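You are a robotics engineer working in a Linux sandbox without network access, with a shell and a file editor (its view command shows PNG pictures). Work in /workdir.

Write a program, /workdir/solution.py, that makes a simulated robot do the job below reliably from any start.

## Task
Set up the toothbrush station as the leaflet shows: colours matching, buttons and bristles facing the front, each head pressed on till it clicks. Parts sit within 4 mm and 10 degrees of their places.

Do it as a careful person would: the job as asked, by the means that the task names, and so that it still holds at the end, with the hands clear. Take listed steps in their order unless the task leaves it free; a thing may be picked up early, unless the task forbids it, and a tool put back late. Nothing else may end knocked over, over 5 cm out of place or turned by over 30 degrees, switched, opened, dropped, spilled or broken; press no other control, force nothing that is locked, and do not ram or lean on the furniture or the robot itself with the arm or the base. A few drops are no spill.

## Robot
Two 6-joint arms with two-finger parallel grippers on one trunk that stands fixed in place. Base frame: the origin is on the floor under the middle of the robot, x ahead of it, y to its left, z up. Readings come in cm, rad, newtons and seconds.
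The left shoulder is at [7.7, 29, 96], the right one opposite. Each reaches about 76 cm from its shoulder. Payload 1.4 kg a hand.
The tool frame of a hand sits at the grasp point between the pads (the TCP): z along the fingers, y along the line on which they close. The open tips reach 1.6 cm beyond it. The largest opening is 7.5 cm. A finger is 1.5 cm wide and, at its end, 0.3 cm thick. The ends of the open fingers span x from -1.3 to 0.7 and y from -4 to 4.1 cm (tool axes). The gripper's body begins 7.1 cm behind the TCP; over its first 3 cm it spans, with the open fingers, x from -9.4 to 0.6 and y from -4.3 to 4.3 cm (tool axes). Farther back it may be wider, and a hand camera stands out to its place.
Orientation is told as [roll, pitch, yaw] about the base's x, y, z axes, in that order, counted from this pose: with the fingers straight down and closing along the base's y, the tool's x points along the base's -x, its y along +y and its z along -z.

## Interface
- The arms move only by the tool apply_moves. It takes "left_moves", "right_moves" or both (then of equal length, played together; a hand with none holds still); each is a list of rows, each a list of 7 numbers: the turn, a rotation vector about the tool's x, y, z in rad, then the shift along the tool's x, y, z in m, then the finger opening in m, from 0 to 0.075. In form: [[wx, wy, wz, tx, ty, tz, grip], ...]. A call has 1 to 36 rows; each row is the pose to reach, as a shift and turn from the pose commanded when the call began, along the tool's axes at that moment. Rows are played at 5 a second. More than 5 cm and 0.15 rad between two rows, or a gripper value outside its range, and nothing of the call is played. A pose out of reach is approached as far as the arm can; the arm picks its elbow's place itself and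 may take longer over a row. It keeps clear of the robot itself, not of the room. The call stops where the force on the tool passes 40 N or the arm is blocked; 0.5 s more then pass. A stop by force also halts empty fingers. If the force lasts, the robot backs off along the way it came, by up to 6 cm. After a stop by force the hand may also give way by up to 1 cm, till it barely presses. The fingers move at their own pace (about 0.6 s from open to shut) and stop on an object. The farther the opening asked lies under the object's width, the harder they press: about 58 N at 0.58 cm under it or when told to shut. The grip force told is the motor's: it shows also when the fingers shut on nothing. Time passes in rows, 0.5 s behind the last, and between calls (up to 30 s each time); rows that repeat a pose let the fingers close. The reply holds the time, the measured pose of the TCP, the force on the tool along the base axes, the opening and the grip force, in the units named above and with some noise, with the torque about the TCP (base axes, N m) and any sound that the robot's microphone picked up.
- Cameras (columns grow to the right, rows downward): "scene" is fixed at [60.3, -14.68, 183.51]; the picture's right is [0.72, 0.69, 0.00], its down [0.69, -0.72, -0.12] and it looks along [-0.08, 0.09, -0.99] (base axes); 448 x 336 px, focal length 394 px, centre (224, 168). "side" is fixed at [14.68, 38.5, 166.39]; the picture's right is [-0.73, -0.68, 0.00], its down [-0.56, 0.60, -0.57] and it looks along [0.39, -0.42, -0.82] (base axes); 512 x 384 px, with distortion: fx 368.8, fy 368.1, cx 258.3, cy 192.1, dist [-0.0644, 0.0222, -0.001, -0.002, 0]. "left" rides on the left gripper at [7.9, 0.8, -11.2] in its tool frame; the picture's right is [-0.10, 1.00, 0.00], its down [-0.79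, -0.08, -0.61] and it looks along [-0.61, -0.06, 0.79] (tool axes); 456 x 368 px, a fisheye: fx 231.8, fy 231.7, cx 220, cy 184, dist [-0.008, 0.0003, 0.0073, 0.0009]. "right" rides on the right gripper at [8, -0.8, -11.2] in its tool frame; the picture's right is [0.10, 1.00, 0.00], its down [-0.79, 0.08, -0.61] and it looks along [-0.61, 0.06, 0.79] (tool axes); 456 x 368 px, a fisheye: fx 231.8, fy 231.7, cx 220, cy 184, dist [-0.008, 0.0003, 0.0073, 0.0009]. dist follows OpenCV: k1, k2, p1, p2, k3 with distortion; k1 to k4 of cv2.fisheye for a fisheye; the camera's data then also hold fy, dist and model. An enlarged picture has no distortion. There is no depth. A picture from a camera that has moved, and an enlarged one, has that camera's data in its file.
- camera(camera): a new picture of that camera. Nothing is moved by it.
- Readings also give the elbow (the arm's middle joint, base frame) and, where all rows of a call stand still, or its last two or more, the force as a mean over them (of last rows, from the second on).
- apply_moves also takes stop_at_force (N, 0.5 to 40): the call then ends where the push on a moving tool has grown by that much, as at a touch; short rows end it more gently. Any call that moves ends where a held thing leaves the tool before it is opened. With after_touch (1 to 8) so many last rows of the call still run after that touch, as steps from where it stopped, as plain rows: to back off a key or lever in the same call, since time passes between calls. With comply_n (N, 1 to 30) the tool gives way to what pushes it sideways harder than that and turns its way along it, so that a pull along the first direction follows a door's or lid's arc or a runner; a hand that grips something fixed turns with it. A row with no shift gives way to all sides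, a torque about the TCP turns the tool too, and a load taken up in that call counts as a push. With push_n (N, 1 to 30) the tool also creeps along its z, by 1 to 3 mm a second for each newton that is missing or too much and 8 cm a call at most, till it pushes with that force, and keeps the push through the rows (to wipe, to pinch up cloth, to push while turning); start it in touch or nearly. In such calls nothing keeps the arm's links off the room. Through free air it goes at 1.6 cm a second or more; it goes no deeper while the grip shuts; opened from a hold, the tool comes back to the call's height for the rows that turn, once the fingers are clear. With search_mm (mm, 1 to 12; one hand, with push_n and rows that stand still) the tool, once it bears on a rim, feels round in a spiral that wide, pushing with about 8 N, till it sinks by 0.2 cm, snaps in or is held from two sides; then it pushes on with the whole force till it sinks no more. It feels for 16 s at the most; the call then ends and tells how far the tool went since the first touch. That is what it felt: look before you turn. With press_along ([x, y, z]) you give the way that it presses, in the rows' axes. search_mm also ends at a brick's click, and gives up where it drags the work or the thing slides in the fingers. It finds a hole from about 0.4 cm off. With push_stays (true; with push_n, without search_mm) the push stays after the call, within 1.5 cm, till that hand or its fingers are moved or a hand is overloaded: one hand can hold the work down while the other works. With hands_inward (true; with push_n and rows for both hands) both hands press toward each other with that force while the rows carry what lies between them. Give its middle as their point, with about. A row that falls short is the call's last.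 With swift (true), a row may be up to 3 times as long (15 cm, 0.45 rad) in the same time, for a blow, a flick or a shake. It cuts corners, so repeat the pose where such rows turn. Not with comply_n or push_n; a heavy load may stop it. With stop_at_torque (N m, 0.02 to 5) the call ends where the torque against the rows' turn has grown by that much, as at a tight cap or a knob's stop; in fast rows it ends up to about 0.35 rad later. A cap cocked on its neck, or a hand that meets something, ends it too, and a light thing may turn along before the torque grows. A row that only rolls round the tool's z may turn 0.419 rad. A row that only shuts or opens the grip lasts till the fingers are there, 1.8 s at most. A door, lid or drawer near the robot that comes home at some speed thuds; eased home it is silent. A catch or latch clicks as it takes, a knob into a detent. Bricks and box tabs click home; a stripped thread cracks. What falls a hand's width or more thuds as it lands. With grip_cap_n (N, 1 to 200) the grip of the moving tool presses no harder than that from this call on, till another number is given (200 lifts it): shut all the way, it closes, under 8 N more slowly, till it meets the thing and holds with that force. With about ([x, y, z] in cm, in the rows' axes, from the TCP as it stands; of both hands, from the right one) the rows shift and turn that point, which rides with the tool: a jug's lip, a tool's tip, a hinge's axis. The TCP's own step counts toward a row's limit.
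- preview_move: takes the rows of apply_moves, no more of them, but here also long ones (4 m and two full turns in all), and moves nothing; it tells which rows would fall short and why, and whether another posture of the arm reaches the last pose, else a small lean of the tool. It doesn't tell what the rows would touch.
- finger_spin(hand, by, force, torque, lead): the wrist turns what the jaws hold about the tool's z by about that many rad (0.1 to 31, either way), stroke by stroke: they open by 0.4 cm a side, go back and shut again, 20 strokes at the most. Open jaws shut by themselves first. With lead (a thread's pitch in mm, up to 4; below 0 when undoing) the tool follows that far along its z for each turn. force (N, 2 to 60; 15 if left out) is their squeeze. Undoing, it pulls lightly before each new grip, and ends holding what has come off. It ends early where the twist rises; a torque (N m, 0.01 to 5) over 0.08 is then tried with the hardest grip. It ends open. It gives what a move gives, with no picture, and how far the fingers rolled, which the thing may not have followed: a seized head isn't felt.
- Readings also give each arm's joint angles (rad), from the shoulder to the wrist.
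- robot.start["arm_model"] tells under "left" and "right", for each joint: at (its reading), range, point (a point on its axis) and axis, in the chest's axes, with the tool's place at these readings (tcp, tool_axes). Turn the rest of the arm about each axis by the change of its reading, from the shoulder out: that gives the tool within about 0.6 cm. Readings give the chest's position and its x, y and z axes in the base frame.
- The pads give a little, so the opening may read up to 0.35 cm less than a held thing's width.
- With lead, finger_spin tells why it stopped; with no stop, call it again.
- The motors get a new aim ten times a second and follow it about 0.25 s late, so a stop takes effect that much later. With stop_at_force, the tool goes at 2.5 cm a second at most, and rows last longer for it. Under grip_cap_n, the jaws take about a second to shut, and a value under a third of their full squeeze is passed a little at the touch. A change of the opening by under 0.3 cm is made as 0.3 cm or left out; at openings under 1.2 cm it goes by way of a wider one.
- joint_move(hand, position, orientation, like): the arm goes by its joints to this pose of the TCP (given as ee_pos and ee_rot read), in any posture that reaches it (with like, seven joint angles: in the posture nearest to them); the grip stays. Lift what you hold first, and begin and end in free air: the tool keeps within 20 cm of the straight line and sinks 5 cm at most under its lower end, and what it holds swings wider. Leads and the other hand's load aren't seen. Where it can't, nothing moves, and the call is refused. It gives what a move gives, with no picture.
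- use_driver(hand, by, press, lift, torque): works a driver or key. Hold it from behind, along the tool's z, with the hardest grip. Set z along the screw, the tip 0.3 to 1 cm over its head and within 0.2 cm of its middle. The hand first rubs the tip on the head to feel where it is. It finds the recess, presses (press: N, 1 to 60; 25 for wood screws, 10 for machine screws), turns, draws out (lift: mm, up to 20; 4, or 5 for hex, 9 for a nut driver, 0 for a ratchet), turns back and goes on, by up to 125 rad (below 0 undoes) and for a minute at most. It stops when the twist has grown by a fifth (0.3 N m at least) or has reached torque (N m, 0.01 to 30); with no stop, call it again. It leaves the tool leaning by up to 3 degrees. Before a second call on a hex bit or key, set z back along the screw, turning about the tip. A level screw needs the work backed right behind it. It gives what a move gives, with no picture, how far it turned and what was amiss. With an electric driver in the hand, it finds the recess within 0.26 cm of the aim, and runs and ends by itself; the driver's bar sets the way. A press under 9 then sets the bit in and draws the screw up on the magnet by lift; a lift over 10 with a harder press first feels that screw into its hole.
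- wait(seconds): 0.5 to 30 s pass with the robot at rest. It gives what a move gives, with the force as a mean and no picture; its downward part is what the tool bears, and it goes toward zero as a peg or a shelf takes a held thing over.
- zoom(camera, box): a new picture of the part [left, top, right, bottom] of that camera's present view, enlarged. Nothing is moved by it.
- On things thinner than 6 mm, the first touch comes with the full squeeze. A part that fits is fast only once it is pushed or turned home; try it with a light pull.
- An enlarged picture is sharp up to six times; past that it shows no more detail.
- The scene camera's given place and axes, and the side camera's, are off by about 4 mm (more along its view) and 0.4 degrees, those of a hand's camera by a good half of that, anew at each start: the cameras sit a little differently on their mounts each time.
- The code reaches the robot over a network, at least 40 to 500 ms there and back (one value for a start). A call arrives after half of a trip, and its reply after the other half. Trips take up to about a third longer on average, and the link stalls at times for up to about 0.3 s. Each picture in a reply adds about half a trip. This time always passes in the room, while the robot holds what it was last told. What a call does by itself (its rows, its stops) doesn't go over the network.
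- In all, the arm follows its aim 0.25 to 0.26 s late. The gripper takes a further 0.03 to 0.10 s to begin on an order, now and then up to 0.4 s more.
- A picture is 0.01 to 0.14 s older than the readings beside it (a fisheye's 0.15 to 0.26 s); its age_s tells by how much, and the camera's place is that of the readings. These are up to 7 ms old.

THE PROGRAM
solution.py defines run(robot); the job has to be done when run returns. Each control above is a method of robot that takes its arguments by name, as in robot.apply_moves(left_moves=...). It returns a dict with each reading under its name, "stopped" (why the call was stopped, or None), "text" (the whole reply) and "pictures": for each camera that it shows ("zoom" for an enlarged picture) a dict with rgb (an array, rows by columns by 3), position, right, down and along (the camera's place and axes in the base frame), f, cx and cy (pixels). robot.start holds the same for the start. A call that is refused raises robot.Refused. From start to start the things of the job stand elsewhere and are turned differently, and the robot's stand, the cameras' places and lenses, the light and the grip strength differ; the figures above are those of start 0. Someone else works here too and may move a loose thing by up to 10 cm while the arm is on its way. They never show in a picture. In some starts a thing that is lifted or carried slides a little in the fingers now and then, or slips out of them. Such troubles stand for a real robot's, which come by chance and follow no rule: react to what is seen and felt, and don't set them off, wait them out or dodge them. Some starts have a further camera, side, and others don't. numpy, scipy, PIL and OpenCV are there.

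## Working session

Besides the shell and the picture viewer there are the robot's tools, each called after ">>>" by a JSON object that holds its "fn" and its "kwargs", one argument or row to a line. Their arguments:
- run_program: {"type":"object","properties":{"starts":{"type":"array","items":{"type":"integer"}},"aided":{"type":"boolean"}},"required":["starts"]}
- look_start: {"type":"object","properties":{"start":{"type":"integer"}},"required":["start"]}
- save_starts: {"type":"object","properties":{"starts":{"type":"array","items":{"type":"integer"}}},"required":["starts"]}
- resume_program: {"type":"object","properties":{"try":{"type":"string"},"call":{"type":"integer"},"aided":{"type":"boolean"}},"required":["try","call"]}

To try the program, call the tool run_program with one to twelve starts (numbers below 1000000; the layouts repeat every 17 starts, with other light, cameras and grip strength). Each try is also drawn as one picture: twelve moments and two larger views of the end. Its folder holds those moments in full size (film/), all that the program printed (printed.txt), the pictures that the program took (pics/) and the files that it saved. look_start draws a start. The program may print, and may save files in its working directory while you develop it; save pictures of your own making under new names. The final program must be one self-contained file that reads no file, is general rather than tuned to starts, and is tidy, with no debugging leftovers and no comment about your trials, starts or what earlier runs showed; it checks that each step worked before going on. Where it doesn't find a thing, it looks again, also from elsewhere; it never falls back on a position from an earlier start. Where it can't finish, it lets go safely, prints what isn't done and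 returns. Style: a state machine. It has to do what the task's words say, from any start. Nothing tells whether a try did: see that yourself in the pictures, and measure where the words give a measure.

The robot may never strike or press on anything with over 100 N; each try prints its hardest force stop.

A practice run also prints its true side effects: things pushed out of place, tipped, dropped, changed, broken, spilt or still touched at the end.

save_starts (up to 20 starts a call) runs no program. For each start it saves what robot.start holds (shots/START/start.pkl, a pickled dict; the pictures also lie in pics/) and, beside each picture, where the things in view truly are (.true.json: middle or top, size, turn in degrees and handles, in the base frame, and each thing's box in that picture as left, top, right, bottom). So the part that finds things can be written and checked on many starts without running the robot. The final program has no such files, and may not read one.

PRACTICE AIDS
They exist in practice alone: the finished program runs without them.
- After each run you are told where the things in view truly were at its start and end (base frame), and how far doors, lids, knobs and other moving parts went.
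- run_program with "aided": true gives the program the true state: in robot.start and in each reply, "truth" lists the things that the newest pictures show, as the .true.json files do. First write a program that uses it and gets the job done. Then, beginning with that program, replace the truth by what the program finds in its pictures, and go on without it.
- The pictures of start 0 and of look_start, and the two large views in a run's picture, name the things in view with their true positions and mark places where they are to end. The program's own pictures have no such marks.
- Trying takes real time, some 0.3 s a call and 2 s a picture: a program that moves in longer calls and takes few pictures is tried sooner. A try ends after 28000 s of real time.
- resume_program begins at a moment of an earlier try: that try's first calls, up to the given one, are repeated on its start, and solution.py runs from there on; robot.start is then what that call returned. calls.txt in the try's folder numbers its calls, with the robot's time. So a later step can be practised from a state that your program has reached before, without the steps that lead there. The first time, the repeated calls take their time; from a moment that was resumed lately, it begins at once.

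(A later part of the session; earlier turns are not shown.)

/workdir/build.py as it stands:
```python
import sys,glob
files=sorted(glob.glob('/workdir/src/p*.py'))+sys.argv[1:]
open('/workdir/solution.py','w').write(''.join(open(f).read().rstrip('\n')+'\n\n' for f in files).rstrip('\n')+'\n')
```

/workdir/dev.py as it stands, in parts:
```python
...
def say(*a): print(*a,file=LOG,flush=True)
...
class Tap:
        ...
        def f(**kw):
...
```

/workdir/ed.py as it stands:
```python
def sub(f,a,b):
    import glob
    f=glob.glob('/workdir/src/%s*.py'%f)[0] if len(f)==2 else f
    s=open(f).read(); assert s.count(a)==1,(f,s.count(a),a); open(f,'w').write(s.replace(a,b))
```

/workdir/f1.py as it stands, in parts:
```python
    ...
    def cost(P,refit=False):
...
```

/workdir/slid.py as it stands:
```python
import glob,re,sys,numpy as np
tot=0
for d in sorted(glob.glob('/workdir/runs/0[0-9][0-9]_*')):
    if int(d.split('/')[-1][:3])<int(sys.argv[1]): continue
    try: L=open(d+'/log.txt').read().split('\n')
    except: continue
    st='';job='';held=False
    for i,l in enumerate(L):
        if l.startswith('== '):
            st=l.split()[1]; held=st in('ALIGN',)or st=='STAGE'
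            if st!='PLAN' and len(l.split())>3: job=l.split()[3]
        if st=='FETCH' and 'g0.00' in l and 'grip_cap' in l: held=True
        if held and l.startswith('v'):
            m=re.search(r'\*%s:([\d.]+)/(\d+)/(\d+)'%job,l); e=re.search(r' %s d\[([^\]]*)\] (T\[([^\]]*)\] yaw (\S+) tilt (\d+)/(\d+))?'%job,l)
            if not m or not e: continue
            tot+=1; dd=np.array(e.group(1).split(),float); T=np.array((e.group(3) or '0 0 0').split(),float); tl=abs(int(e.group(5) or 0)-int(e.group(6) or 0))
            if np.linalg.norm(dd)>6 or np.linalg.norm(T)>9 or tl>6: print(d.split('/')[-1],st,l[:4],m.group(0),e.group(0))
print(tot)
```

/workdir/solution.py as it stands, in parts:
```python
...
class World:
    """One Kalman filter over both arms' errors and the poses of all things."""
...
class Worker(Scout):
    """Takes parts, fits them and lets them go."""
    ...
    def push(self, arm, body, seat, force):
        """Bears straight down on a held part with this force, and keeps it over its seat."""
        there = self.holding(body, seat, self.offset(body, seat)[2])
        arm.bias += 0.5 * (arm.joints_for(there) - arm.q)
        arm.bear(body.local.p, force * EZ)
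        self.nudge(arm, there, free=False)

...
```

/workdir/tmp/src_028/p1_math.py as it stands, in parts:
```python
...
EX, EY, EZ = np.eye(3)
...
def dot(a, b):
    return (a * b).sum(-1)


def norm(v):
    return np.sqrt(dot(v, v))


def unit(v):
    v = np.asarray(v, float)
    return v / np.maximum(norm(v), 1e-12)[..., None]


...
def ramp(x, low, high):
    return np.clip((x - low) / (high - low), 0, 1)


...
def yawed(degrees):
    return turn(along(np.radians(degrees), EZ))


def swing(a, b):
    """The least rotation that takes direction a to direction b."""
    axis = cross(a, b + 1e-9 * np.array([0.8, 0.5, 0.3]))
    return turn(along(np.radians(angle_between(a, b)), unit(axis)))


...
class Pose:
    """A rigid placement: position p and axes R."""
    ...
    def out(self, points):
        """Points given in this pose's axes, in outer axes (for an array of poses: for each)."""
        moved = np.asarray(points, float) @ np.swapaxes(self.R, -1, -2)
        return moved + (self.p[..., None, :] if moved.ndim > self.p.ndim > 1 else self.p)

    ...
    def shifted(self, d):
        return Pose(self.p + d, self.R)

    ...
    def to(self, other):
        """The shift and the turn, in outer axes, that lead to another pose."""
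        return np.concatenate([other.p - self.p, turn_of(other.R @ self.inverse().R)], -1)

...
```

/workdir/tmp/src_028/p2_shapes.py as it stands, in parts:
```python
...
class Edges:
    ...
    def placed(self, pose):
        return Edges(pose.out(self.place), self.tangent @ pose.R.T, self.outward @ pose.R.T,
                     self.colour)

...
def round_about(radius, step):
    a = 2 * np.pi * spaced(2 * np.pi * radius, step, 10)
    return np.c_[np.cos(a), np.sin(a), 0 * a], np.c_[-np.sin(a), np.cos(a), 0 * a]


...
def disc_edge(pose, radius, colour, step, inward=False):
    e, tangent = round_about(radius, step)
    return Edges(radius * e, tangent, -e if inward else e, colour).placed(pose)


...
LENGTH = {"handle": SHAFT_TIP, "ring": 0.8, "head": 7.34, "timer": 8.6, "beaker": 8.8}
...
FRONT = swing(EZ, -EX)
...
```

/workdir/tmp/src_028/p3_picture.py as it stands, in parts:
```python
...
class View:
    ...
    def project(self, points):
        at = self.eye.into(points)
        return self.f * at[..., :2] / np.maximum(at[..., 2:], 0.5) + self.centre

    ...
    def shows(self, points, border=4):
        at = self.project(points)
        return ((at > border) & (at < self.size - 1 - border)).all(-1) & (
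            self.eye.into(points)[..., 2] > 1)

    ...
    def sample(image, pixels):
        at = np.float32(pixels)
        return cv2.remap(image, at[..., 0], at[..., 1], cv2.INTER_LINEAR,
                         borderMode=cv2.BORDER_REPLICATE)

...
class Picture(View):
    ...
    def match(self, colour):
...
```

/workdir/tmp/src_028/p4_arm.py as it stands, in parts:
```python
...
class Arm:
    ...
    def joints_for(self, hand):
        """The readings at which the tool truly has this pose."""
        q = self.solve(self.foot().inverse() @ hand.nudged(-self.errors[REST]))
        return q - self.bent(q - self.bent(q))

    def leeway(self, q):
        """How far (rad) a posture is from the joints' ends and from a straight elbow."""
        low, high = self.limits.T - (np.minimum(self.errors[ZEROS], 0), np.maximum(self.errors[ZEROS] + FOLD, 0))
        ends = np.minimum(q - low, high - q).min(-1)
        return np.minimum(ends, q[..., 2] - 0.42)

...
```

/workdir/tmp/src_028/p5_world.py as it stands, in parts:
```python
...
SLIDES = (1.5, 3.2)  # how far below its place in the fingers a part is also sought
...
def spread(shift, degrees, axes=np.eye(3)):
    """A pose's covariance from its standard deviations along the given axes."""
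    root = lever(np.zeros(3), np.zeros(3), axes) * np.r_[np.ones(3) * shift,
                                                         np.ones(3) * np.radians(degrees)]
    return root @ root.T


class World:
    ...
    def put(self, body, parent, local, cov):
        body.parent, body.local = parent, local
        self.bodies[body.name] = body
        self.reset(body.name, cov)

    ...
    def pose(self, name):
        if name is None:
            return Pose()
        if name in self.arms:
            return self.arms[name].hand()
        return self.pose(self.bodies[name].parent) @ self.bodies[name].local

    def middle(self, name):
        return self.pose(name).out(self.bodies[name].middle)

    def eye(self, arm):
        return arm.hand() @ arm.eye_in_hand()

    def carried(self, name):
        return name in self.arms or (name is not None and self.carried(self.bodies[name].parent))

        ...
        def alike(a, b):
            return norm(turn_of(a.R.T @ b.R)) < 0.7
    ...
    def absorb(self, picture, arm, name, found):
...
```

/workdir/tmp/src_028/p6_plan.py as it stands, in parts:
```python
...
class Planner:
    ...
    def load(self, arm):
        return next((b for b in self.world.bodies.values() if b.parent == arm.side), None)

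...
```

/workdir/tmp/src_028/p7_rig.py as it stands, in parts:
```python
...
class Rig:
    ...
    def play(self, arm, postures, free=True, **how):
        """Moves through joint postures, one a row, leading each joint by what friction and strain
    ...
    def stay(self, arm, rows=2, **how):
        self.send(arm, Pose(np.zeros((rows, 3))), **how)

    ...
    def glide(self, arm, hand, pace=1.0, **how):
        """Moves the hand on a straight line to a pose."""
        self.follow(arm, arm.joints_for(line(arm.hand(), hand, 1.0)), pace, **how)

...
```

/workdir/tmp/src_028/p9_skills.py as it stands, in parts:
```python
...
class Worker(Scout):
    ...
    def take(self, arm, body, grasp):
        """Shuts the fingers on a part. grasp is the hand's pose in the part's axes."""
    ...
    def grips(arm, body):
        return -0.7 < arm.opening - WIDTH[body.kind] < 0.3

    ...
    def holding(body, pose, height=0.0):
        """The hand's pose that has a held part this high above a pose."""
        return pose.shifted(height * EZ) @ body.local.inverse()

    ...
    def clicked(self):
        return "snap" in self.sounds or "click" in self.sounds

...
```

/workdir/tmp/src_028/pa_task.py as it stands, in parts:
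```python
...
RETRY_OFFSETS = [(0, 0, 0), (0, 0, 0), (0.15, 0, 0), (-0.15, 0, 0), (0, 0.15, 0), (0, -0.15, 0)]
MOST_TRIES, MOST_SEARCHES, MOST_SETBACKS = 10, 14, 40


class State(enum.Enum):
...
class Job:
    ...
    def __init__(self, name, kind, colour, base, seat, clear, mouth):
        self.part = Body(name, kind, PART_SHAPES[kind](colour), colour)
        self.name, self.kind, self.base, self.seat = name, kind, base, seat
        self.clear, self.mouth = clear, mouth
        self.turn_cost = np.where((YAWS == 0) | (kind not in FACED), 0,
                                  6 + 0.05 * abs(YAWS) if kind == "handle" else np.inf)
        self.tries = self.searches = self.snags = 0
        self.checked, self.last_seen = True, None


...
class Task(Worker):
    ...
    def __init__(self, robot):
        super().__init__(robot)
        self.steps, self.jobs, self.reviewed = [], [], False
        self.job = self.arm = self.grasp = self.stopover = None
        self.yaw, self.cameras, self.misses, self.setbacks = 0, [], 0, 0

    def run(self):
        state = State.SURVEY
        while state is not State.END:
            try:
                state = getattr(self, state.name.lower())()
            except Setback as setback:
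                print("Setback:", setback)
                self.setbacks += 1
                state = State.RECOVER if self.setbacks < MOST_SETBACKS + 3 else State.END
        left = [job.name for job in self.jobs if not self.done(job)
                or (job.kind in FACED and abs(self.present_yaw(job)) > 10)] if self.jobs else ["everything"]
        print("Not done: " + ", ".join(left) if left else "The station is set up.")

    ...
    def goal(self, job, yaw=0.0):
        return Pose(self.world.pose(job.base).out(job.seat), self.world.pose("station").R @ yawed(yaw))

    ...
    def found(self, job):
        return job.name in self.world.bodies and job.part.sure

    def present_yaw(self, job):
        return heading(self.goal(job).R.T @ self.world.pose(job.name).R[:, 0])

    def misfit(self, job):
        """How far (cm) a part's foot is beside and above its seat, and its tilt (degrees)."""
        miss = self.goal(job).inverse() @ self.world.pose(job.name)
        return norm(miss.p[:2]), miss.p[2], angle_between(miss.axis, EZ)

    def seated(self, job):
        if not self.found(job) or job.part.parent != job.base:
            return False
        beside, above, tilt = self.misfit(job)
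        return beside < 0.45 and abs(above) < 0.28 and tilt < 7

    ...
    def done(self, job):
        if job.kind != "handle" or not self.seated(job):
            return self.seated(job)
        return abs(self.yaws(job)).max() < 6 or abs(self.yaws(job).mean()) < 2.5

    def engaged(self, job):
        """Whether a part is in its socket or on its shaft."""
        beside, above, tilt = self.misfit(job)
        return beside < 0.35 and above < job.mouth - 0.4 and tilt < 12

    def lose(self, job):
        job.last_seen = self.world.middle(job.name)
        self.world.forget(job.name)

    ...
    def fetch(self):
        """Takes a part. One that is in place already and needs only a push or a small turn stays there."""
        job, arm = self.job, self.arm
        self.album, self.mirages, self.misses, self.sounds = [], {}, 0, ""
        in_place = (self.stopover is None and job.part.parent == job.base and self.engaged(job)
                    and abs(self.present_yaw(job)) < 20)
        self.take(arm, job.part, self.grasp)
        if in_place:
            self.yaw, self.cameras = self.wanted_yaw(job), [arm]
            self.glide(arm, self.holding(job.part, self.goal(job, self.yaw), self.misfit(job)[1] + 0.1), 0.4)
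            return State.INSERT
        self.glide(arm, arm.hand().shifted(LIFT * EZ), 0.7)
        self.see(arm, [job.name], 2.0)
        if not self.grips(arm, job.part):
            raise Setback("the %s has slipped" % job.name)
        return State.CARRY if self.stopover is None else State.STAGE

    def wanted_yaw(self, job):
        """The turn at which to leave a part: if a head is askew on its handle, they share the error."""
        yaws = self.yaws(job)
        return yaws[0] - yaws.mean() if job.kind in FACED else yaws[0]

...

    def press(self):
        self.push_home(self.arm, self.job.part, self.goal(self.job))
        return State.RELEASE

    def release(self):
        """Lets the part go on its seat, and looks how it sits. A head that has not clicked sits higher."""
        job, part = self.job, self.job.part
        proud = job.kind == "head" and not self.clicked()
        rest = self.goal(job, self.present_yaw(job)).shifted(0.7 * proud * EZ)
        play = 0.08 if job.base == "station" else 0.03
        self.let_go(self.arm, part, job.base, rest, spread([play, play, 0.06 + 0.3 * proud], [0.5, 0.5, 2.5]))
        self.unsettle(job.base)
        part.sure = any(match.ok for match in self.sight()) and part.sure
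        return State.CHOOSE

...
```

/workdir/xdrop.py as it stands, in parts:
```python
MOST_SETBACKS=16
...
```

```bash
cd /workdir && python3 slid.py 24 | cut -c1-170 | grep -v 028_start77 | head -60; sed -n 205,246p src/p2_shapes.py
```

```text
026_start1 FETCH v088 *ring-y:0.95/2/43  ring-y d[ 0.3 -0.  -0.5] T[ 0 -2  1] yaw -8/167 tilt 1/180
026_start1 FETCH v103 *ring-y:0.98/3/41  ring-y d[ 0.6 -0.1 -1.5] T[ 0 -2  3] yaw 82/175 tilt 2/179
026_start1 ALIGN v104 *ring-y:0.98/1/41  ring-y d[ 1.2 -0.6 -1.6] T[-1 -3  2] yaw 50/144 tilt 0/179
026_start1 ALIGN v105 *ring-y:1.00/2/24  ring-y d[ 0.5  1.9 -0.7] T[-1 -1  0] yaw 50/144 tilt 1/179
026_start1 ALIGN v106 *ring-y:1.00/1/41  ring-y d[ 0.5 -0.1  0.5] T[ 0 -1  1] yaw 50/143 tilt 0/180
026_start1 ALIGN v107 *ring-y:0.91/1/23  ring-y d[0.  0.1 0. ] T[ 0 -1  1] yaw 50/143 tilt 0/180
026_start3 ALIGN v061 *pH:0.76/2/45  pH d[-0.4  0.6  0.5] T[ 0 -1 42] yaw -69/-4 tilt 1/4
026_start3 ALIGN v062 *pH:0.75/6/75  pH d[  0.2   1.1 -24.9] T[ 0  1 17] yaw -3/-4 tilt 4/4
026_start3 ALIGN v063 *pH:0.95/3/81  pH d[ -1.3   2.5 -15.5] T[-1  1  1] yaw -1/-1 tilt 1/2
026_start7 ALIGN v077 *ring-t:0.92/2/39  ring-t d[1.6 7.  0.3] T[ 2  7 -1] yaw 70/64 tilt 4/2
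026_start7 ALIGN v078 *ring-t:1.00/3/20  ring-t d[-0.7 -6.9  1.3] T[1 0 0] yaw 70/64 tilt 4/2
026_start7 ALIGN v216 *timer:0.66/5/59  timer d[ -9.9 -21.4 -12.8] T[ 0 -2 -1] yaw -170/168 tilt 2/0
026_start8 STAGE v040 *pH:0.94/3/161  pH d[ -1.3   5.8 -10.6] T[-1 -2  0] yaw -168/-66 tilt 90/90
026_start8 FETCH v118 *ring-t:0.71/3/38  ring-t d[ 0.4 -0.1  0.2] T[ 0 -1  3] yaw -122/1 tilt 4/180
026_start8 ALIGN v119 *ring-t:0.84/1/37  ring-t d[-0.8  1.  -0.3] T[0 0 1] yaw 170/-67 tilt 1/177
026_start8 ALIGN v120 *ring-t:1.00/1/18  ring-t d[ 0.1 -0.9 -0.1] T[ 0 -1  0] yaw 170/-67 tilt 1/177
026_start8 ALIGN v121 *ring-t:0.76/1/38  ring-t d[1.  1.4 0.2] T[ 0 -2  0] yaw 170/-67 tilt 1/178
026_start8 ALIGN v122 *ring-t:1.00/2/18  ring-t d[-0.   0.6  0.1] T[ 0 -1  0] yaw 170/-67 tilt 1/178
027_start56 ALIGN v040 *pH:0.88/2/93  pH d[ 7.4  0.4 -8.5] T[ 0 -1  1] yaw -1/-1 tilt 5/5
027_start56 FETCH v082 *ring-p:1.00/2/33  ring-p d[ 2.5 -2.   7.5] T[0 1 4] yaw -131/0 tilt 2/1
027_start59 FETCH v097 *ring-y:0.77/3/39  ring-y d[0.7 0.1 1.3] T[0 1 0] yaw -98/-30 tilt 2/180
027_start59 ALIGN v098 *ring-y:0.82/1/39  ring-y d[ 0.2 -1.9 -0.1] T[1 0 0] yaw -80/-12 tilt 0/178
027_start59 ALIGN v099 *ring-y:0.96/1/23  ring-y d[-0.3 -0.2  0.2] T[0 0 0] yaw -80/-12 tilt 0/178
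027_start59 ALIGN v100 *ring-y:0.79/1/39  ring-y d[ 0.2 -0.1  0.5] T[ 0 -1  0] yaw -80/-11 tilt 0/178
027_start59 ALIGN v101 *ring-y:0.88/1/26  ring-y d[-0.2 -0.1  0.1] T[ 0 -1  0] yaw -80/-11 tilt 0/178
027_start59 FETCH v137 *head-y:0.17/3/46  head-y d[-0.5  0.  -0.8] T[ 3  1 30] yaw 10/23 tilt 1/5
027_start59 ALIGN v138 *head-y:0.92/6/87  head-y d[ -2.4   3.7 -28. ] T[1 2 1] yaw 12/13 tilt 5/6
028_start67 ALIGN v098 *head-p:0.82/0/17  head-p d[  0.8  -0.2 -15.6] T[  2  -1 -15] yaw 0/1 tilt 1/1
028_start67 ALIGN v099 *head-p:0.97/3/36  head-p d[ 4.4 -1.1 15. ] T[ 7 -1  0] yaw 0/0 tilt 2/2
028_start67 ALIGN v102 *head-p:0.71/2/17  head-p d[  0.5  -0.  -10.2] T[  5  -1 -10] yaw 8/0 tilt 1/4
028_start67 ALIGN v103 *head-p:1.00/3/42  head-p d[-2.1 -0.3 11.9] T[ 4 -2  0] yaw 4/-8 tilt 1/3
028_start68 ALIGN v150 *head-y:0.84/3/19  head-y d[ -7.9   1.7 -46.2] T[ -6   1 -46] yaw 1/-2 tilt 1/1
028_start68 STAGE v151 *head-y:0.11/1/109  head-y d[-1.2  0.7  0.6] T[-20 -11 -42] yaw 44/51 tilt 0/47
028_start73 ALIGN v072 *ring-y:1.00/4/18  ring-y d[ -1.8  -0.1 -49.8] T[ -2  -2 -49] yaw 0/2 tilt 0/1
028_start73 ALIGN v073 *ring-y:0.83/3/36  ring-y d[ -7.3   4.  -41.9] T[ -9   4 -90] yaw -30/-28 tilt 6/1
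028_start73 ALIGN v074 *ring-y:0.00/0/0  ring-y d[ 0.  0. -0.] T[ -9   4 -90] yaw -30/-28 tilt 6/1
028_start73 STAGE v075 *ring-y:0.00/0/53  ring-y d[-1.   0.7  0.9] T[-16  11 -89] yaw -41/-39 tilt 0/6
028_start74 ALIGN v073 *ring-y:0.94/3/18  ring-y d[  0.8   0.2 -48. ] T[  0  -1 -47] yaw 80/18 tilt 1/1
028_start74 ALIGN v074 *ring-y:0.72/5/36  ring-y d[ -9.3   3.6 -41.6] T[ -8   3 -88] yaw 39/-22 tilt 3/1
028_start74 ALIGN v075 *ring-y:0.04/1/25  ring-y d[-0.  0. -0.] T[ -8   3 -88] yaw 39/-22 tilt 3/1
028_start74 ALIGN v076 *ring-y:0.71/4/35  ring-y d[ -5.2   4.9 -31.2] T[ -7 -98  10] yaw 29/-5 tilt 3/0
028_start74 ALIGN v077 *ring-y:0.00/1/35  ring-y d[-0. -0.  0.] T[ -7 -98  10] yaw 29/-5 tilt 3/0
028_start74 ALIGN v078 *ring-y:0.96/2/26  ring-y d[ -1.2   3.5 -37.3] T[  -4 -102    4] yaw 18/-5 tilt 9/0
028_start74 ALIGN v079 *ring-y:0.00/0/0  ring-y d[ 0.  0. -0.] T[  -4 -102    3] yaw 18/-5 tilt 9/0
028_start74 STAGE v080 *ring-y:0.00/0/44  ring-y d[-0.9  0.1 -0.3] T[ -27   37 -152] yaw 28/-33 tilt 0/11
028_start74 FETCH v085 *ring-y:0.91/1/33  ring-y d[ 0.3 -1.  -1. ] T[ 1 -1  1] yaw 27/30 tilt 2/180
028_start74 ALIGN v086 *ring-y:1.00/1/35  ring-y d[-0.7  0.   0.9] T[ 0 -2  1] yaw 110/114 tilt 1/178
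028_start74 ALIGN v087 *ring-y:1.00/1/23  ring-y d[ 0.   1.3 -0.6] T[ 0 -1  1] yaw 110/114 tilt 2/178
028_start74 ALIGN v088 *ring-y:0.97/1/35  ring-y d[ 0.7 -0.3  0.2] T[ 0 -1  1] yaw 110/113 tilt 0/180
028_start74 ALIGN v089 *ring-y:0.96/1/24  ring-y d[-0.  -0.2  0.1] T[ 0 -1  1] yaw 110/113 tilt 0/180
028_start74 ALIGN v090 *ring-y:1.00/2/32  ring-y d[-0.7  0.4 -0.1] T[ 0 -1  0] yaw 110/114 tilt 1/178
028_start74 ALIGN v091 *ring-y:1.00/1/24  ring-y d[-0. -0.  0.] T[ 0 -1  0] yaw 110/114 tilt 1/178
028_start74 ALIGN v092 *ring-y:1.00/2/32  ring-y d[ 0.9 -0.6 -0.2] T[ 0 -1  1] yaw 110/114 tilt 1/178
028_start74 ALIGN v093 *ring-y:1.00/1/23  ring-y d[ 0.  -0.1  0.1] T[ 0 -1  1] yaw 110/114 tilt 1/178
028_start74 ALIGN v156 *beaker:0.18/3/106  beaker d[ 1.6 -0.9  0.7] T[ -2 -16   5] yaw 159/-45 tilt 2/27
028_start74 ALIGN v157 *beaker:0.99/5/101  beaker d[ 2.8 16.6 -4.4] T[1 0 1] yaw 163/-45 tilt 26/27
028_start74 ALIGN v158 *beaker:0.81/4/124  beaker d[9.1 7.5 8. ] T[ 9  6 -9] yaw 120/-85 tilt 17/19
028_start74 ALIGN v159 *beaker:0.92/3/83  beaker d[-8.8 -8.   9. ] T[ 0 -2  0] yaw 120/-85 tilt 18/19
028_start76 FETCH v090 *ring-t:0.91/2/43  ring-t d[ 5.2 -2.1 -4. ] T[ 6 -5 -1] yaw -5/-2 tilt 5/2
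028_start76 ALIGN v093 *ring-t:0.86/1/43  ring-t d[0.9 0.8 0.4] T[ 1 -9 -1] yaw -50/-48 tilt 0/4
STATION_HEIGHT, BOARD_HEIGHT, BOARD_HALF = 3.0, 1.2, (10, 39)
SHOULDER, COLLAR_TOP, SHAFT_TIP = 13.5, 14.3, 16.3
SEAT_HEIGHT = {"ring": SHOULDER, "head": COLLAR_TOP}
LENGTH = {"handle": SHAFT_TIP, "ring": 0.8, "head": 7.34, "timer": 8.6, "beaker": 8.8}
WIDTH = {"handle": 2.6, "ring": 2.09, "head": 1.44, "timer": 2.2, "beaker": 5.6}
FACED = ("handle", "head")
FRONT = swing(EZ, -EX)


def handle_shape(c):
    def panel(eye, step):
        ends = [straight_edge([-1.29, -0.65, z], [-1.29, 0.65, z], inward, c, step)
                for z, inward in ((4.22, EZ), (10.04, -EZ))]
        sides = [straight_edge([x, y, 4.22], [x, y, 10.04], -np.sign(y) * EY, c, step)
                 for y in (-0.65, 0.65) for x in [-1.13 if y * (eye[1] - y) > 0 else -1.32]
                 if np.sign(y) * eye[1] > 0.5 * eye[0]]
        button = disc_edge(Pose([-1.34, 0, 8.82], FRONT), 0.46, "white", step / 2, inward=True)
        return Edges.join(ends + sides + [button])

    def off_panel(points, _):
        return (points[:, 0] > -0.8) | (abs(points[:, 2] - 7.13) > 3.1)
    return [Lathe([(0, 0, c), (0, 1.17, c), (0.13, 1.3, c), (10.6, 1.3, c), (13.4, 1.06, c),
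                   (SHOULDER, 0.96, c), (SHOULDER, 0.6, "pale"), (14.2, 0.6, "pale"),
                   (COLLAR_TOP, 0.5, "pale"), (COLLAR_TOP, 0.195, "any"), (SHAFT_TIP, 0.195, "any"),
                   (SHAFT_TIP, 0, None)], plain=off_panel),
            Print(panel, -EX), Block([-1.45, -0.3, 8.4], [-1.2, 0.3, 9.3])]


def ring_shape(c):
    return [Lathe([(0, 0, c), (0, 0.92, c), (0.12, 1.045, c), (0.68, 1.045, c), (0.8, 0.92, c), (0.8, 0, None)])]


def head_shape(c):
    def tuft(_, step):
        return disc_edge(Pose([-1.1, 0, 6.68], FRONT), 0.4, "tuft", step / 2)
    return [Lathe([(0, 0, c), (0, 0.67, c), (0.05, 0.72, c), (2.2, 0.72, c), (5.0, 0.345, c),
                   (6.3, 0.345, None), (6.3, 0, None)]),
            Lathe([(-0.32, 0, c), (-0.32, 0.51, c), (-0.17, 0.66, c), (0.27, 0.66, None), (0.27, 0.6, c),
                   (1.13, 0.6, None), (1.13, 0, None)], Pose([0, 0, 6.68], FRONT)),
            Print(tuft, -EX)]
```

```bash
cd /workdir && cat > e.py <<'E'
from ed import sub
# slides
sub('p5','''            if body.parent in self.arms:
                changes += [Pose(-slid * pose.R[2]) for slid in SLIDES]
''','''            if body.parent in self.arms:
                changes += [Pose(-slid * pose.R[2]) for slid in SLIDES if slid < body.middle[2]]
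''')
sub('p5','''        scores = {k: match.merit + body.lead * alike(match.middle, pose) for k, match in enumerate(matches) if match.ok}
''','''        least = 24 if body.parent in self.arms and body.kind != "ring" else 0
        scores = {k: match.merit + body.lead * alike(match.middle, pose) for k, match in enumerate(matches)
                  if match.ok and (k == 0 or match.fitted >= least)}
''')
sub('p5','''        fitted, self.count = int(np.sum(good)), int(np.sum(np.logical_or(good, np.logical_not(blended))))
''','''        self.fitted = fitted = int(np.sum(good))
        self.count = int(np.sum(np.logical_or(good, np.logical_not(blended))))
''')
# bristles
sub('p2','''FRONT = swing(EZ, -EX)
''','''FRONT = swing(EZ, -EX)
BRUSH = Pose([0, 0, 6.68], FRONT)
''')
sub('p2','''        return disc_edge(Pose([-1.1, 0, 6.68], FRONT), 0.4, "tuft", step / 2)''','''        return disc_edge(BRUSH @ Pose(1.1 * EZ), 0.4, "tuft", step / 2)''')
sub('p2','''(1.13, 0, None)], Pose([0, 0, 6.68], FRONT)),''','''(1.13, 0, None)], BRUSH),''')
sub('p2','''.placed(Pose([0, 0, 6.68], FRONT))''','''.placed(BRUSH)''')
sub('p5','''        way = self.middle(name) - self.eye(arm).p
        floor = spread(0.008 + 0.0003 * norm(way), 0.3 if self.bodies[name].kind in LENGTH else 0.06)
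        floor[:3, :3] += (0.008 if self.bodies[name].kind == "ring" else 0.002) ** 2 * np.outer(way, way)
        return floor
''','''        kind, way = self.bodies[name].kind, self.middle(name) - self.eye(arm).p
        floor = spread(0.008 + 0.0003 * norm(way), 0.3 if kind in LENGTH else 0.06)
        floor[:3, :3] += (0.008 if kind == "ring" else 0.002) ** 2 * np.outer(way, way)
        return floor + spread(0, [0, 0, 7 * (kind == "head" and self.carried(name))], self.pose(name).R)
''')
sub('p5','''        if found.ok:
            self.absorb(picture, arm, name, found)
        return found
''','''        if found.ok:
            self.absorb(picture, arm, name, found)
        if found.ok and body.kind == "head" and body.parent == arm.side:
            body.local = body.local @ Pose(R=yawed(self.bristles_turn(picture, name)))
        return found

    def bristles_turn(self, picture, name):
        """By how many degrees a held head has spun, if by many. Between the fingers its outline
        tells this badly, but the blue middle of its bristles shows."""
        spins = np.arange(-45, 46, 3)
        brushes = self.pose(name) @ Pose(R=yawed(spins)) @ BRUSH
        rgb = cv2.GaussianBlur(picture.rgb, (0, 0), 1.5)
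        blue = (rgb[..., 2] - rgb[..., 0]) / (rgb.sum(2) + 0.06)
        circle = round_about(1, 0.3)[0]
        score = sum(weight * picture.sample(blue, picture.project(brushes.out(radius * circle + EZ))).mean(1)
                    for radius, weight in ((0.15, 0.5), (0.3, 0.5), (0.55, -0.7)))
        score[dot(brushes.axis, unit(picture.eye.p - brushes.p)) < 0.2] = 0
        spin = spins[score.argmax()]
        return spin if score.max() > 0.04 and abs(spin) > 7 else 0
''')
# stretched arm
sub('p7','''        aims = postures + np.array(aims)
''','''        aims = postures + np.array(aims)
        aims[:, ELBOW] = np.maximum(aims[:, ELBOW], STRETCHED / 2)
''')
sub('p7','''            self.play(arm, np.tile(arm.q, (2, 1)), free=False)
''','''            arm.bias = np.zeros(6)
            self.play(arm, np.tile(arm.q, (2, 1)), free=False)
''')
sub('p7','''            arm.bias += short * (0.4 + 0.5 * ramp(norm(arm.q - before), 0.05, 0.5))
''','''            arm.bias = np.clip(arm.bias + short * (0.4 + 0.5 * ramp(norm(arm.q - before), 0.05, 0.5)), -0.1, 0.1)
''')
sub('p4','''OPEN = 7.5
''','''ELBOW, STRETCHED = 2, 0.42
OPEN = 7.5
''')
sub('p4','q[..., 2] - 0.42','q[..., ELBOW] - STRETCHED')
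sub('p6','''            cost[live] += np.where(leeway > 0.04, 0.3 * ramp(leeway, 0.5, 0) ** 2, np.inf)
''','''            cost[live] += np.where(leeway > 0.04, 0.3 * ramp(leeway, 0.5, 0) ** 2, np.inf)
            cost[live] += ramp(postures[k, live, ELBOW], 0.75, STRETCHED) ** 2
''')
sub('pa','''            if norm(before.to(after)[3:]) > 0.25 or norm(before.to(after)[:3]) > 2.5:
''','''            change = before.to(after)
            if norm(change[3:]) > 0.25 or norm(change[:3]) > 2.5 or arm.leeway(arm.joints_for(after)) < -0.02:
''')
sub('pa','''norm(before.to(after)[:3]) < 0.15''','''norm(change[:3]) < 0.15''')
E
python3 e.py && grep -n "bias" runs/028_start7[0-3]/log.txt | head -3; cat > bi.py <<'E'
import pickle,glob,numpy as np
np.set_printoptions(precision=3,suppress=True,linewidth=200)
R=[]
for d in sorted(glob.glob('runs/02[5-8]_start*')):
    try: F=pickle.load(open(d+'/forces.pkl','rb'))
    except Exception: continue
    R+=[f[2]-f[3] for f in F if f[7] is None and abs(f[4][2])<4]
print(np.percentile(abs(np.array(R)),[50,90,99,99.9],axis=0))
E
python3 bi.py
```

```text
[[0.001 0.004 0.004 0.011 0.007 0.007]
 [0.004 0.01  0.013 0.026 0.013 0.013]
 [0.009 0.02  0.029 0.068 0.02  0.022]
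 [0.016 0.036 0.078 0.082 0.03  0.032]]
```

```bash
cd /workdir && cat > e.py <<'E'
from ed import sub
sub('pa','''MOST_TRIES, MOST_SEARCHES, MOST_SETBACKS = 10, 14, 40
''','''MOST_TRIES, MOST_PRESSES, MOST_SEARCHES, MOST_SETBACKS = 10, 3, 14, 40
''')
sub('pa','''        self.tries = self.searches = self.snags = 0
        self.checked, self.last_seen = True, None
''','''        self.tries = self.presses = self.searches = self.snags = 0
        self.checked, self.last_seen, self.click_due = True, None, kind == "head"
''')
sub('pa','''        left = [job.name for job in self.jobs if not self.done(job)
                or''','''        left = [job.name for job in self.jobs if not self.done(job) or job.click_due
                or''')
sub('pa','''        if job.kind != "handle" or not self.seated(job):
            return self.seated(job)
''','''        if job.kind != "handle" or not self.seated(job):
            return self.seated(job) and (not job.click_due or job.presses >= MOST_PRESSES)
''')
sub('pa','''    def lose(self, job):
''','''    def caught(self, job):
        """Whether a held head is so far on its shaft that it would lift the handle."""
        if job.kind != "head" or not self.found(job) or not self.world.carried(job.name):
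            return False
        beside, above, _ = self.misfit(job)
        return self.clicked() or (beside < 1.0 and above < job.mouth - 0.8)

    def lose(self, job):
''')
sub('pa','''        """Takes a part. One that is in place already and needs only a push or a small turn stays there."""
        job, arm = self.job, self.arm
        self.album, self.mirages, self.misses, self.sounds = [], {}, 0, ""
        in_place = (self.stopover is None and job.part.parent == job.base and self.engaged(job)
                    and abs(self.present_yaw(job)) < 20)
        self.take(arm, job.part, self.grasp)
        if in_place:
            self.yaw, self.cameras = self.wanted_yaw(job), [arm]
            self.glide(arm, self.holding(job.part, self.goal(job, self.yaw), self.misfit(job)[1] + 0.1), 0.4)
            return State.INSERT
''','''        """Takes a part. One that is in place already and needs only a push or a small turn stays
        there; a head is borne down on as it is turned, so that its handle stays put."""
        job, arm = self.job, self.arm
        self.album, self.mirages, self.misses, self.sounds = [], {}, 0, ""
        in_place = (self.stopover is None and job.part.parent == job.base and self.engaged(job)
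                    and abs(self.present_yaw(job)) < 20)
        self.take(arm, job.part, self.grasp)
        if in_place or self.caught(job):
            self.yaw, self.cameras = self.wanted_yaw(job), [arm]
            height = self.misfit(job)[1] + (-0.6 if job.kind == "head" else 0.1)
            for yaw in self.present_yaw(job), self.yaw:
                self.glide(arm, self.holding(job.part, self.goal(job, yaw), height), 0.4, free=False)
            return State.INSERT
''')
sub('pa','''    def press(self):
''','''    def press(self):
        self.job.presses += 1
''')
sub('pa','''        proud = job.kind == "head" and not self.clicked()
        rest = self.goal(job, self.present_yaw(job)).shifted(0.7 * proud * EZ)
''','''        proud = job.click_due = job.click_due and not self.clicked()
        rest = self.goal(job, self.present_yaw(job)).shifted(0.5 * proud * EZ)
''')
sub('pa','''        self.stopover = None
        for arm in self.arms.values():
            self.stay(arm, 4)
''','''        self.stopover = None
        if self.job and self.caught(self.job) and self.grips(self.arm, self.job.part):
            return State.RELEASE
        for arm in self.arms.values():
            self.stay(arm, 4)
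''')
E
python3 e.py; cat x5.py xdrop.py; grep -n "def follow" -A14 src/p7_rig.py | head -3
```

```text
MOST_SETBACKS=14
MOST_SETBACKS=16
DROP={'rng':None,'n':0,'state':''}
_send2=Rig.send
def _s2(self,arm,rows,**how):
    load=self.planner.load(arm)
    if DROP['rng'] is None: DROP['rng']=np.random.default_rng(int(1000*abs(self.robot.start['left_ee_pos'][0])+100*abs(self.robot.start['right_ee_pos'][1])))
    rng=DROP['rng']; far=norm(rows.p[-1])>9
    if load and DROP['state'] in('carry','stage','fetch') and len(rows.p)>=6 and not how and DROP['n']<7 and rng.random()<(0.4 if far else 0.05):
        DROP['n']+=1; k=int(rng.integers(2,len(rows.p)-2)); R=Pose.join([rows[:k+2]]+[rows[k+1]]*2)[:36]
        g=np.where(np.arange(len(R.p))<k,0,min(WIDTH[load.kind]+1.5,7.5))
        reply=self.robot.apply_moves(**{arm.side+'_moves':np.c_[turn_of(R.R),R.p/100,g/100].round(6).tolist()}); self.note(reply)
        if reply['stopped']: arm.anchor()
        else: arm.told=arm.solve(arm.chain(arm.told)[0]@R[-1])
        say('   INJECTED',short(load.name),'at',self.world.middle(load.name),self.world.pose(load.name).axis); self.steady=False
        try: _send2(self,arm,Pose(np.zeros((3,3))))
        except Setback: pass
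        raise Setback('injected: the held thing left the tool')
    return _send2(self,arm,rows,**how)
Rig.send=_s2
def _wrap2(name):
    f=getattr(Task,name)
    def g(self): DROP['state']=name; return f(self)
    setattr(Task,name,g)
for _st in State:
    if _st is not State.END: _wrap2(_st.name.lower())
81:    def follow(self, arm, corners, pace=3.5, **how):
82-        """Goes by straight lines in joint space through postures, at up to pace cm a row."""
83-        path = between(np.vstack([arm.q, corners]), 0.02)
```

```bash
cd /workdir && cat > e.py <<'E'
from ed import sub
sub('pa','''        """Takes a part. One that is in place already and needs only a push or a small turn stays
        there; a head is borne down on as it is turned, so that its handle stays put."""
''','''        """Takes a part. One that is in place already and needs only a push or a small turn stays there."""
''')
sub('pa','''        if in_place or self.caught(job):
            self.yaw, self.cameras = self.wanted_yaw(job), [arm]
            height = self.misfit(job)[1] + (-0.6 if job.kind == "head" else 0.1)
            for yaw in self.present_yaw(job), self.yaw:
                self.glide(arm, self.holding(job.part, self.goal(job, yaw), height), 0.4, free=False)
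            return State.INSERT
''','''        if in_place or self.caught(job):
            return State.TWIST
''')
sub('pa','''    def wanted_yaw(self, job):
''','''    def twist(self):
        """Turns a part where it is. A head is borne down on meanwhile, so that its handle stays put."""
        job, arm, is_head = self.job, self.arm, self.job.kind == "head"
        self.yaw, self.cameras = self.wanted_yaw(job), [arm]
        if is_head:
            self.push(arm, job.part, self.goal(job, self.present_yaw(job)), 5)
        there = self.holding(job.part, self.goal(job, self.yaw), self.misfit(job)[1] + 0.1)
        self.glide(arm, there, 0.4, free=not is_head)
        return State.PRESS if is_head else State.INSERT

    def wanted_yaw(self, job):
''')
sub('pa','''    STAGE = enum.auto()
''','''    TWIST = enum.auto()
    STAGE = enum.auto()
''')
E
python3 e.py; cat > xspin.py <<'E'
MOST_SETBACKS=14
SPIN={'n':0,'off':False,'seen':set()}
_att=Worker.attach
def _a(self,arm,body):
    _att(self,arm,body); SPIN['off']=False
    if body.kind=='head' and body.name not in SPIN['seen']:
        SPIN['seen'].add(body.name); SPIN['n']+=1
        if SPIN['n']<3:
            body.local=body.local@Pose(R=yawed(25 if SPIN['n']==1 else -25)); SPIN['off']=SPIN['n']==2; say('   INJECTED spin',SPIN)
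Worker.attach=_a
_bt=World.bristles_turn
def _b(self,p,name):
    s=_bt(self,p,name); say('   bristles',s); return 0 if SPIN['off'] else s
World.bristles_turn=_b
E
python3 build.py dev.py xspin.py && wc -l solution.py
```

```text
2774 solution.py
```

>>> {"fn": "run_program", "kwargs": {
  "starts": [68,76,77,73],
  "aided": true
}}

```text
start 68: the program ran to its end; ended at 2342 s after 1264 calls; force stops 1, the hardest at 48 N; side effects: none; picture: runs/029_start68/film.png
truly, at the start (base frame, cm): toothbrush handle middle [53.0, 26.4, 77.0], turned -90.0 degrees; name ring middle [47.0, -19.5, 76.5], turned -90.0 degrees; toothbrush handle middle [53.0, 20.2, 77.0], turned -90.0 degrees; name ring middle [59.0, -19.5, 76.5], turned -90.0 degrees; toothbrush handle middle [53.0, 32.6, 77.0], turned -90.0 degrees; name ring middle [53.0, -19.5, 76.5], turned -90.0 degrees; sand timer middle [64.8, -32.9, 78.3], turned -176.0 degrees; rinsing beaker middle [49.3, -31.9, 79.6], turned -19.0 degrees; brush head middle [58.8, -26.0, 78.9], turned -80.0 degrees; brush head middle [52.8, -26.0, 78.9], turned -98.0 degrees; brush head middle [46.8, -26.0, 78.9], turned -86.0 degrees; toothbrush station middle [52.0, -1.0, 76.7], turned -90.0 degrees; toothbrush board middle [53.0, -1.0, 75.4], turned -90.0 degrees
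truly, at the end (base frame, cm): toothbrush handle middle [52.6, 9.5, 84.3], turned -89.0 degrees; name ring middle [52.6, 9.4, 90.1], turned -156.0 degrees; toothbrush handle middle [52.6, 4.3, 84.3], turned -97.0 degrees; name ring middle [52.6, 4.3, 90.1], turned -83.0 degrees; toothbrush handle middle [52.6, -0.9, 84.3], turned -90.0 degrees; name ring middle [52.5, -0.9, 90.1], turned -87.0 degrees; sand timer middle [52.5, -5.5, 80.5], turned -135.0 degrees; rinsing beaker middle [52.7, -11.0, 80.6], turned -3.0 degrees; brush head middle [52.4, -0.9, 94.2], turned -93.0 degrees; brush head middle [52.4, 4.3, 94.2], turned -83.0 degrees; brush head middle [52.4, 9.5, 94.2], turned -92.0 degrees; bathroom door middle [5.0, 66.9, 99.9], turned to 0.0 degrees (shut 0.0, open 100.0)
truly, parts that move: bathroom door turns from 0 (shut) to 100 (open) degrees: 0 at the start, 0 to 0 on the way, 0 at the end
Setback: stopped in row 6 (left hand): the held thing left the tool; the commanded pose is now the measured one
Setback: stopped in row 5 (right hand): the held thing left the tool; the commanded pose is now the measured one
Setback: the head for the teal handle is not where it was
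Setback: stopped in row 7 (right hand): the force on the tool passed its limit at 48 N (the readings are from after the stop); the commanded pose is now the measured one
Setback: a move was out of the right arm's reach
Setback: stopped in row 2 (right hand): the arm was blocked; the commanded pose is now the measured one
Setback: the right arm did not get where it was sent
Setback: the right arm did not get where it was sent
Setback: the right arm did not get where it was sent
Setback: the beaker is not where it was
Setback: the right arm did not get where it was sent
Setback: the right arm did not get where it was sent
The station is set up.

start 76: the program ran to its end; ended at 1360 s after 823 calls; force stops 0; side effects: none; picture: runs/029_start76/film.png
truly, at the start (base frame, cm): toothbrush handle middle [58.0, 26.4, 77.0], turned -90.0 degrees; name ring middle [52.0, -19.5, 76.5], turned -90.0 degrees; toothbrush handle middle [58.0, 20.2, 77.0], turned -90.0 degrees; name ring middle [64.0, -19.5, 76.5], turned -90.0 degrees; toothbrush handle middle [58.0, 32.6, 77.0], turned -90.0 degrees; name ring middle [58.0, -19.5, 76.5], turned -90.0 degrees; sand timer middle [44.5, -29.0, 78.3], turned 19.0 degrees; rinsing beaker middle [65.6, -34.2, 79.6], turned 5.0 degrees; brush head middle [63.8, -26.0, 78.9], turned -80.0 degrees; brush head middle [57.8, -26.0, 78.9], turned -98.0 degrees; brush head middle [51.8, -26.0, 78.9], turned -86.0 degrees; toothbrush station middle [57.0, -1.0, 76.7], turned -90.0 degrees; toothbrush board middle [58.0, -1.0, 75.4], turned -90.0 degrees
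truly, at the end (base frame, cm): toothbrush handle middle [57.7, 9.5, 84.3], turned -86.0 degrees; name ring middle [57.7, 9.5, 90.1], turned -16.0 degrees; toothbrush handle middle [57.6, 4.3, 84.3], turned -98.0 degrees; name ring middle [57.6, 4.2, 90.1], turned -64.0 degrees; toothbrush handle middle [57.6, -1.0, 84.3], turned -90.0 degrees; name ring middle [57.5, -0.9, 90.1], turned -3.0 degrees; sand timer middle [57.6, -5.4, 80.5], turned 122.0 degrees; rinsing beaker middle [57.7, -11.0, 80.6], turned 90.0 degrees; brush head middle [57.3, -1.0, 94.2], turned -88.0 degrees; brush head middle [57.4, 4.2, 94.2], turned -81.0 degrees; brush head middle [57.5, 9.5, 94.2], turned -98.0 degrees; bathroom door middle [10.0, 66.9, 99.9], turned to 0.0 degrees (shut 0.0, open 100.0)
truly, parts that move: bathroom door turns from 0 (shut) to 100 (open) degrees: 0 at the start, 0 to 0 on the way, 0 at the end
The station is set up.

start 77: the program ran to its end; ended at 1133 s after 736 calls; force stops 0; side effects: none; picture: runs/029_start77/film.png
truly, at the start (base frame, cm): toothbrush handle middle [48.0, 26.4, 77.0], turned -90.0 degrees; name ring middle [42.0, -19.5, 76.5], turned -90.0 degrees; toothbrush handle middle [48.0, 20.2, 77.0], turned -90.0 degrees; name ring middle [54.0, -19.5, 76.5], turned -90.0 degrees; toothbrush handle middle [48.0, 32.6, 77.0], turned -90.0 degrees; name ring middle [48.0, -19.5, 76.5], turned -90.0 degrees; sand timer middle [60.3, -21.7, 78.3], turned -4.0 degrees; rinsing beaker middle [38.6, -32.1, 79.6], turned 14.0 degrees; brush head middle [53.8, -26.0, 78.9], turned -80.0 degrees; brush head middle [47.8, -26.0, 78.9], turned -98.0 degrees; brush head middle [41.8, -26.0, 78.9], turned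 -86.0 degrees; toothbrush station middle [47.0, -1.0, 76.7], turned -90.0 degrees; toothbrush board middle [48.0, -1.0, 75.4], turned -90.0 degrees
truly, at the end (base frame, cm): toothbrush handle middle [47.6, 9.4, 84.3], turned -91.0 degrees; name ring middle [47.6, 9.5, 90.1], turned -45.0 degrees; toothbrush handle middle [47.6, 4.4, 84.3], turned -89.0 degrees; name ring middle [47.6, 4.4, 90.1], turned -60.0 degrees; toothbrush handle middle [47.6, -0.9, 84.3], turned -90.0 degrees; name ring middle [47.6, -0.8, 90.1], turned -80.0 degrees; sand timer middle [47.5, -5.5, 80.5], turned 77.0 degrees; rinsing beaker middle [47.4, -11.0, 80.6], turned 133.0 degrees; brush head middle [47.4, -0.9, 94.2], turned -89.0 degrees; brush head middle [47.4, 9.4, 94.2], turned -91.0 degrees; brush head middle [47.4, 4.4, 94.2], turned -91.0 degrees; bathroom door middle [0.0, 66.9, 99.9], turned to 0.0 degrees (shut 0.0, open 100.0)
truly, parts that move: bathroom door turns from 0 (shut) to 100 (open) degrees: 0 at the start, 0 to 0 on the way, 0 at the end
Setback: the timer is not where it was
The station is set up.

start 73: the program ran to its end; ended at 1193 s after 812 calls; force stops 0; side effects: none; picture: runs/029_start73/film.png
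truly, at the start (base frame, cm): toothbrush handle middle [43.0, 36.4, 77.0], turned -90.0 degrees; name ring middle [37.0, -9.5, 76.5], turned -90.0 degrees; toothbrush handle middle [43.0, 30.2, 77.0], turned -90.0 degrees; name ring middle [49.0, -9.5, 76.5], turned -90.0 degrees; toothbrush handle middle [43.0, 42.6, 77.0], turned -90.0 degrees; name ring middle [43.0, -9.5, 76.5], turned -90.0 degrees; sand timer middle [29.3, -24.0, 78.3], turned 11.0 degrees; rinsing beaker middle [36.8, -23.9, 79.6], turned 150.0 degrees; brush head middle [48.8, -16.0, 78.9], turned -80.0 degrees; brush head middle [42.8, -16.0, 78.9], turned -98.0 degrees; brush head middle [36.8, -16.0, 78.9], turned -86.0 degrees; toothbrush station middle [42.0, 9.0, 76.7], turned -90.0 degrees; toothbrush board middle [43.0, 9.0, 75.4], turned -90.0 degrees; toothbrush leaflet middle [69.9, 21.3, 87.3], turned -80.0 degrees
truly, at the end (base frame, cm): toothbrush handle middle [42.7, 19.5, 84.3], turned -91.0 degrees; name ring middle [42.7, 19.5, 90.1], turned 1.0 degrees; toothbrush handle middle [42.7, 14.2, 84.3], turned -95.0 degrees; name ring middle [42.6, 14.3, 90.1], turned -157.0 degrees; toothbrush handle middle [42.6, 9.0, 84.3], turned -91.0 degrees; name ring middle [42.6, 9.0, 90.1], turned -77.0 degrees; sand timer middle [42.7, 4.5, 80.5], turned 19.0 degrees; rinsing beaker middle [42.7, -0.9, 80.6], turned -121.0 degrees; brush head middle [42.4, 9.0, 94.2], turned -92.0 degrees; brush head middle [42.5, 14.2, 94.2], turned -70.0 degrees; brush head middle [42.5, 19.5, 94.2], turned -89.0 degrees; toothbrush station middle [42.0, 9.0, 76.7], turned -90.0 degrees
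Not done: head for the pink handle
```

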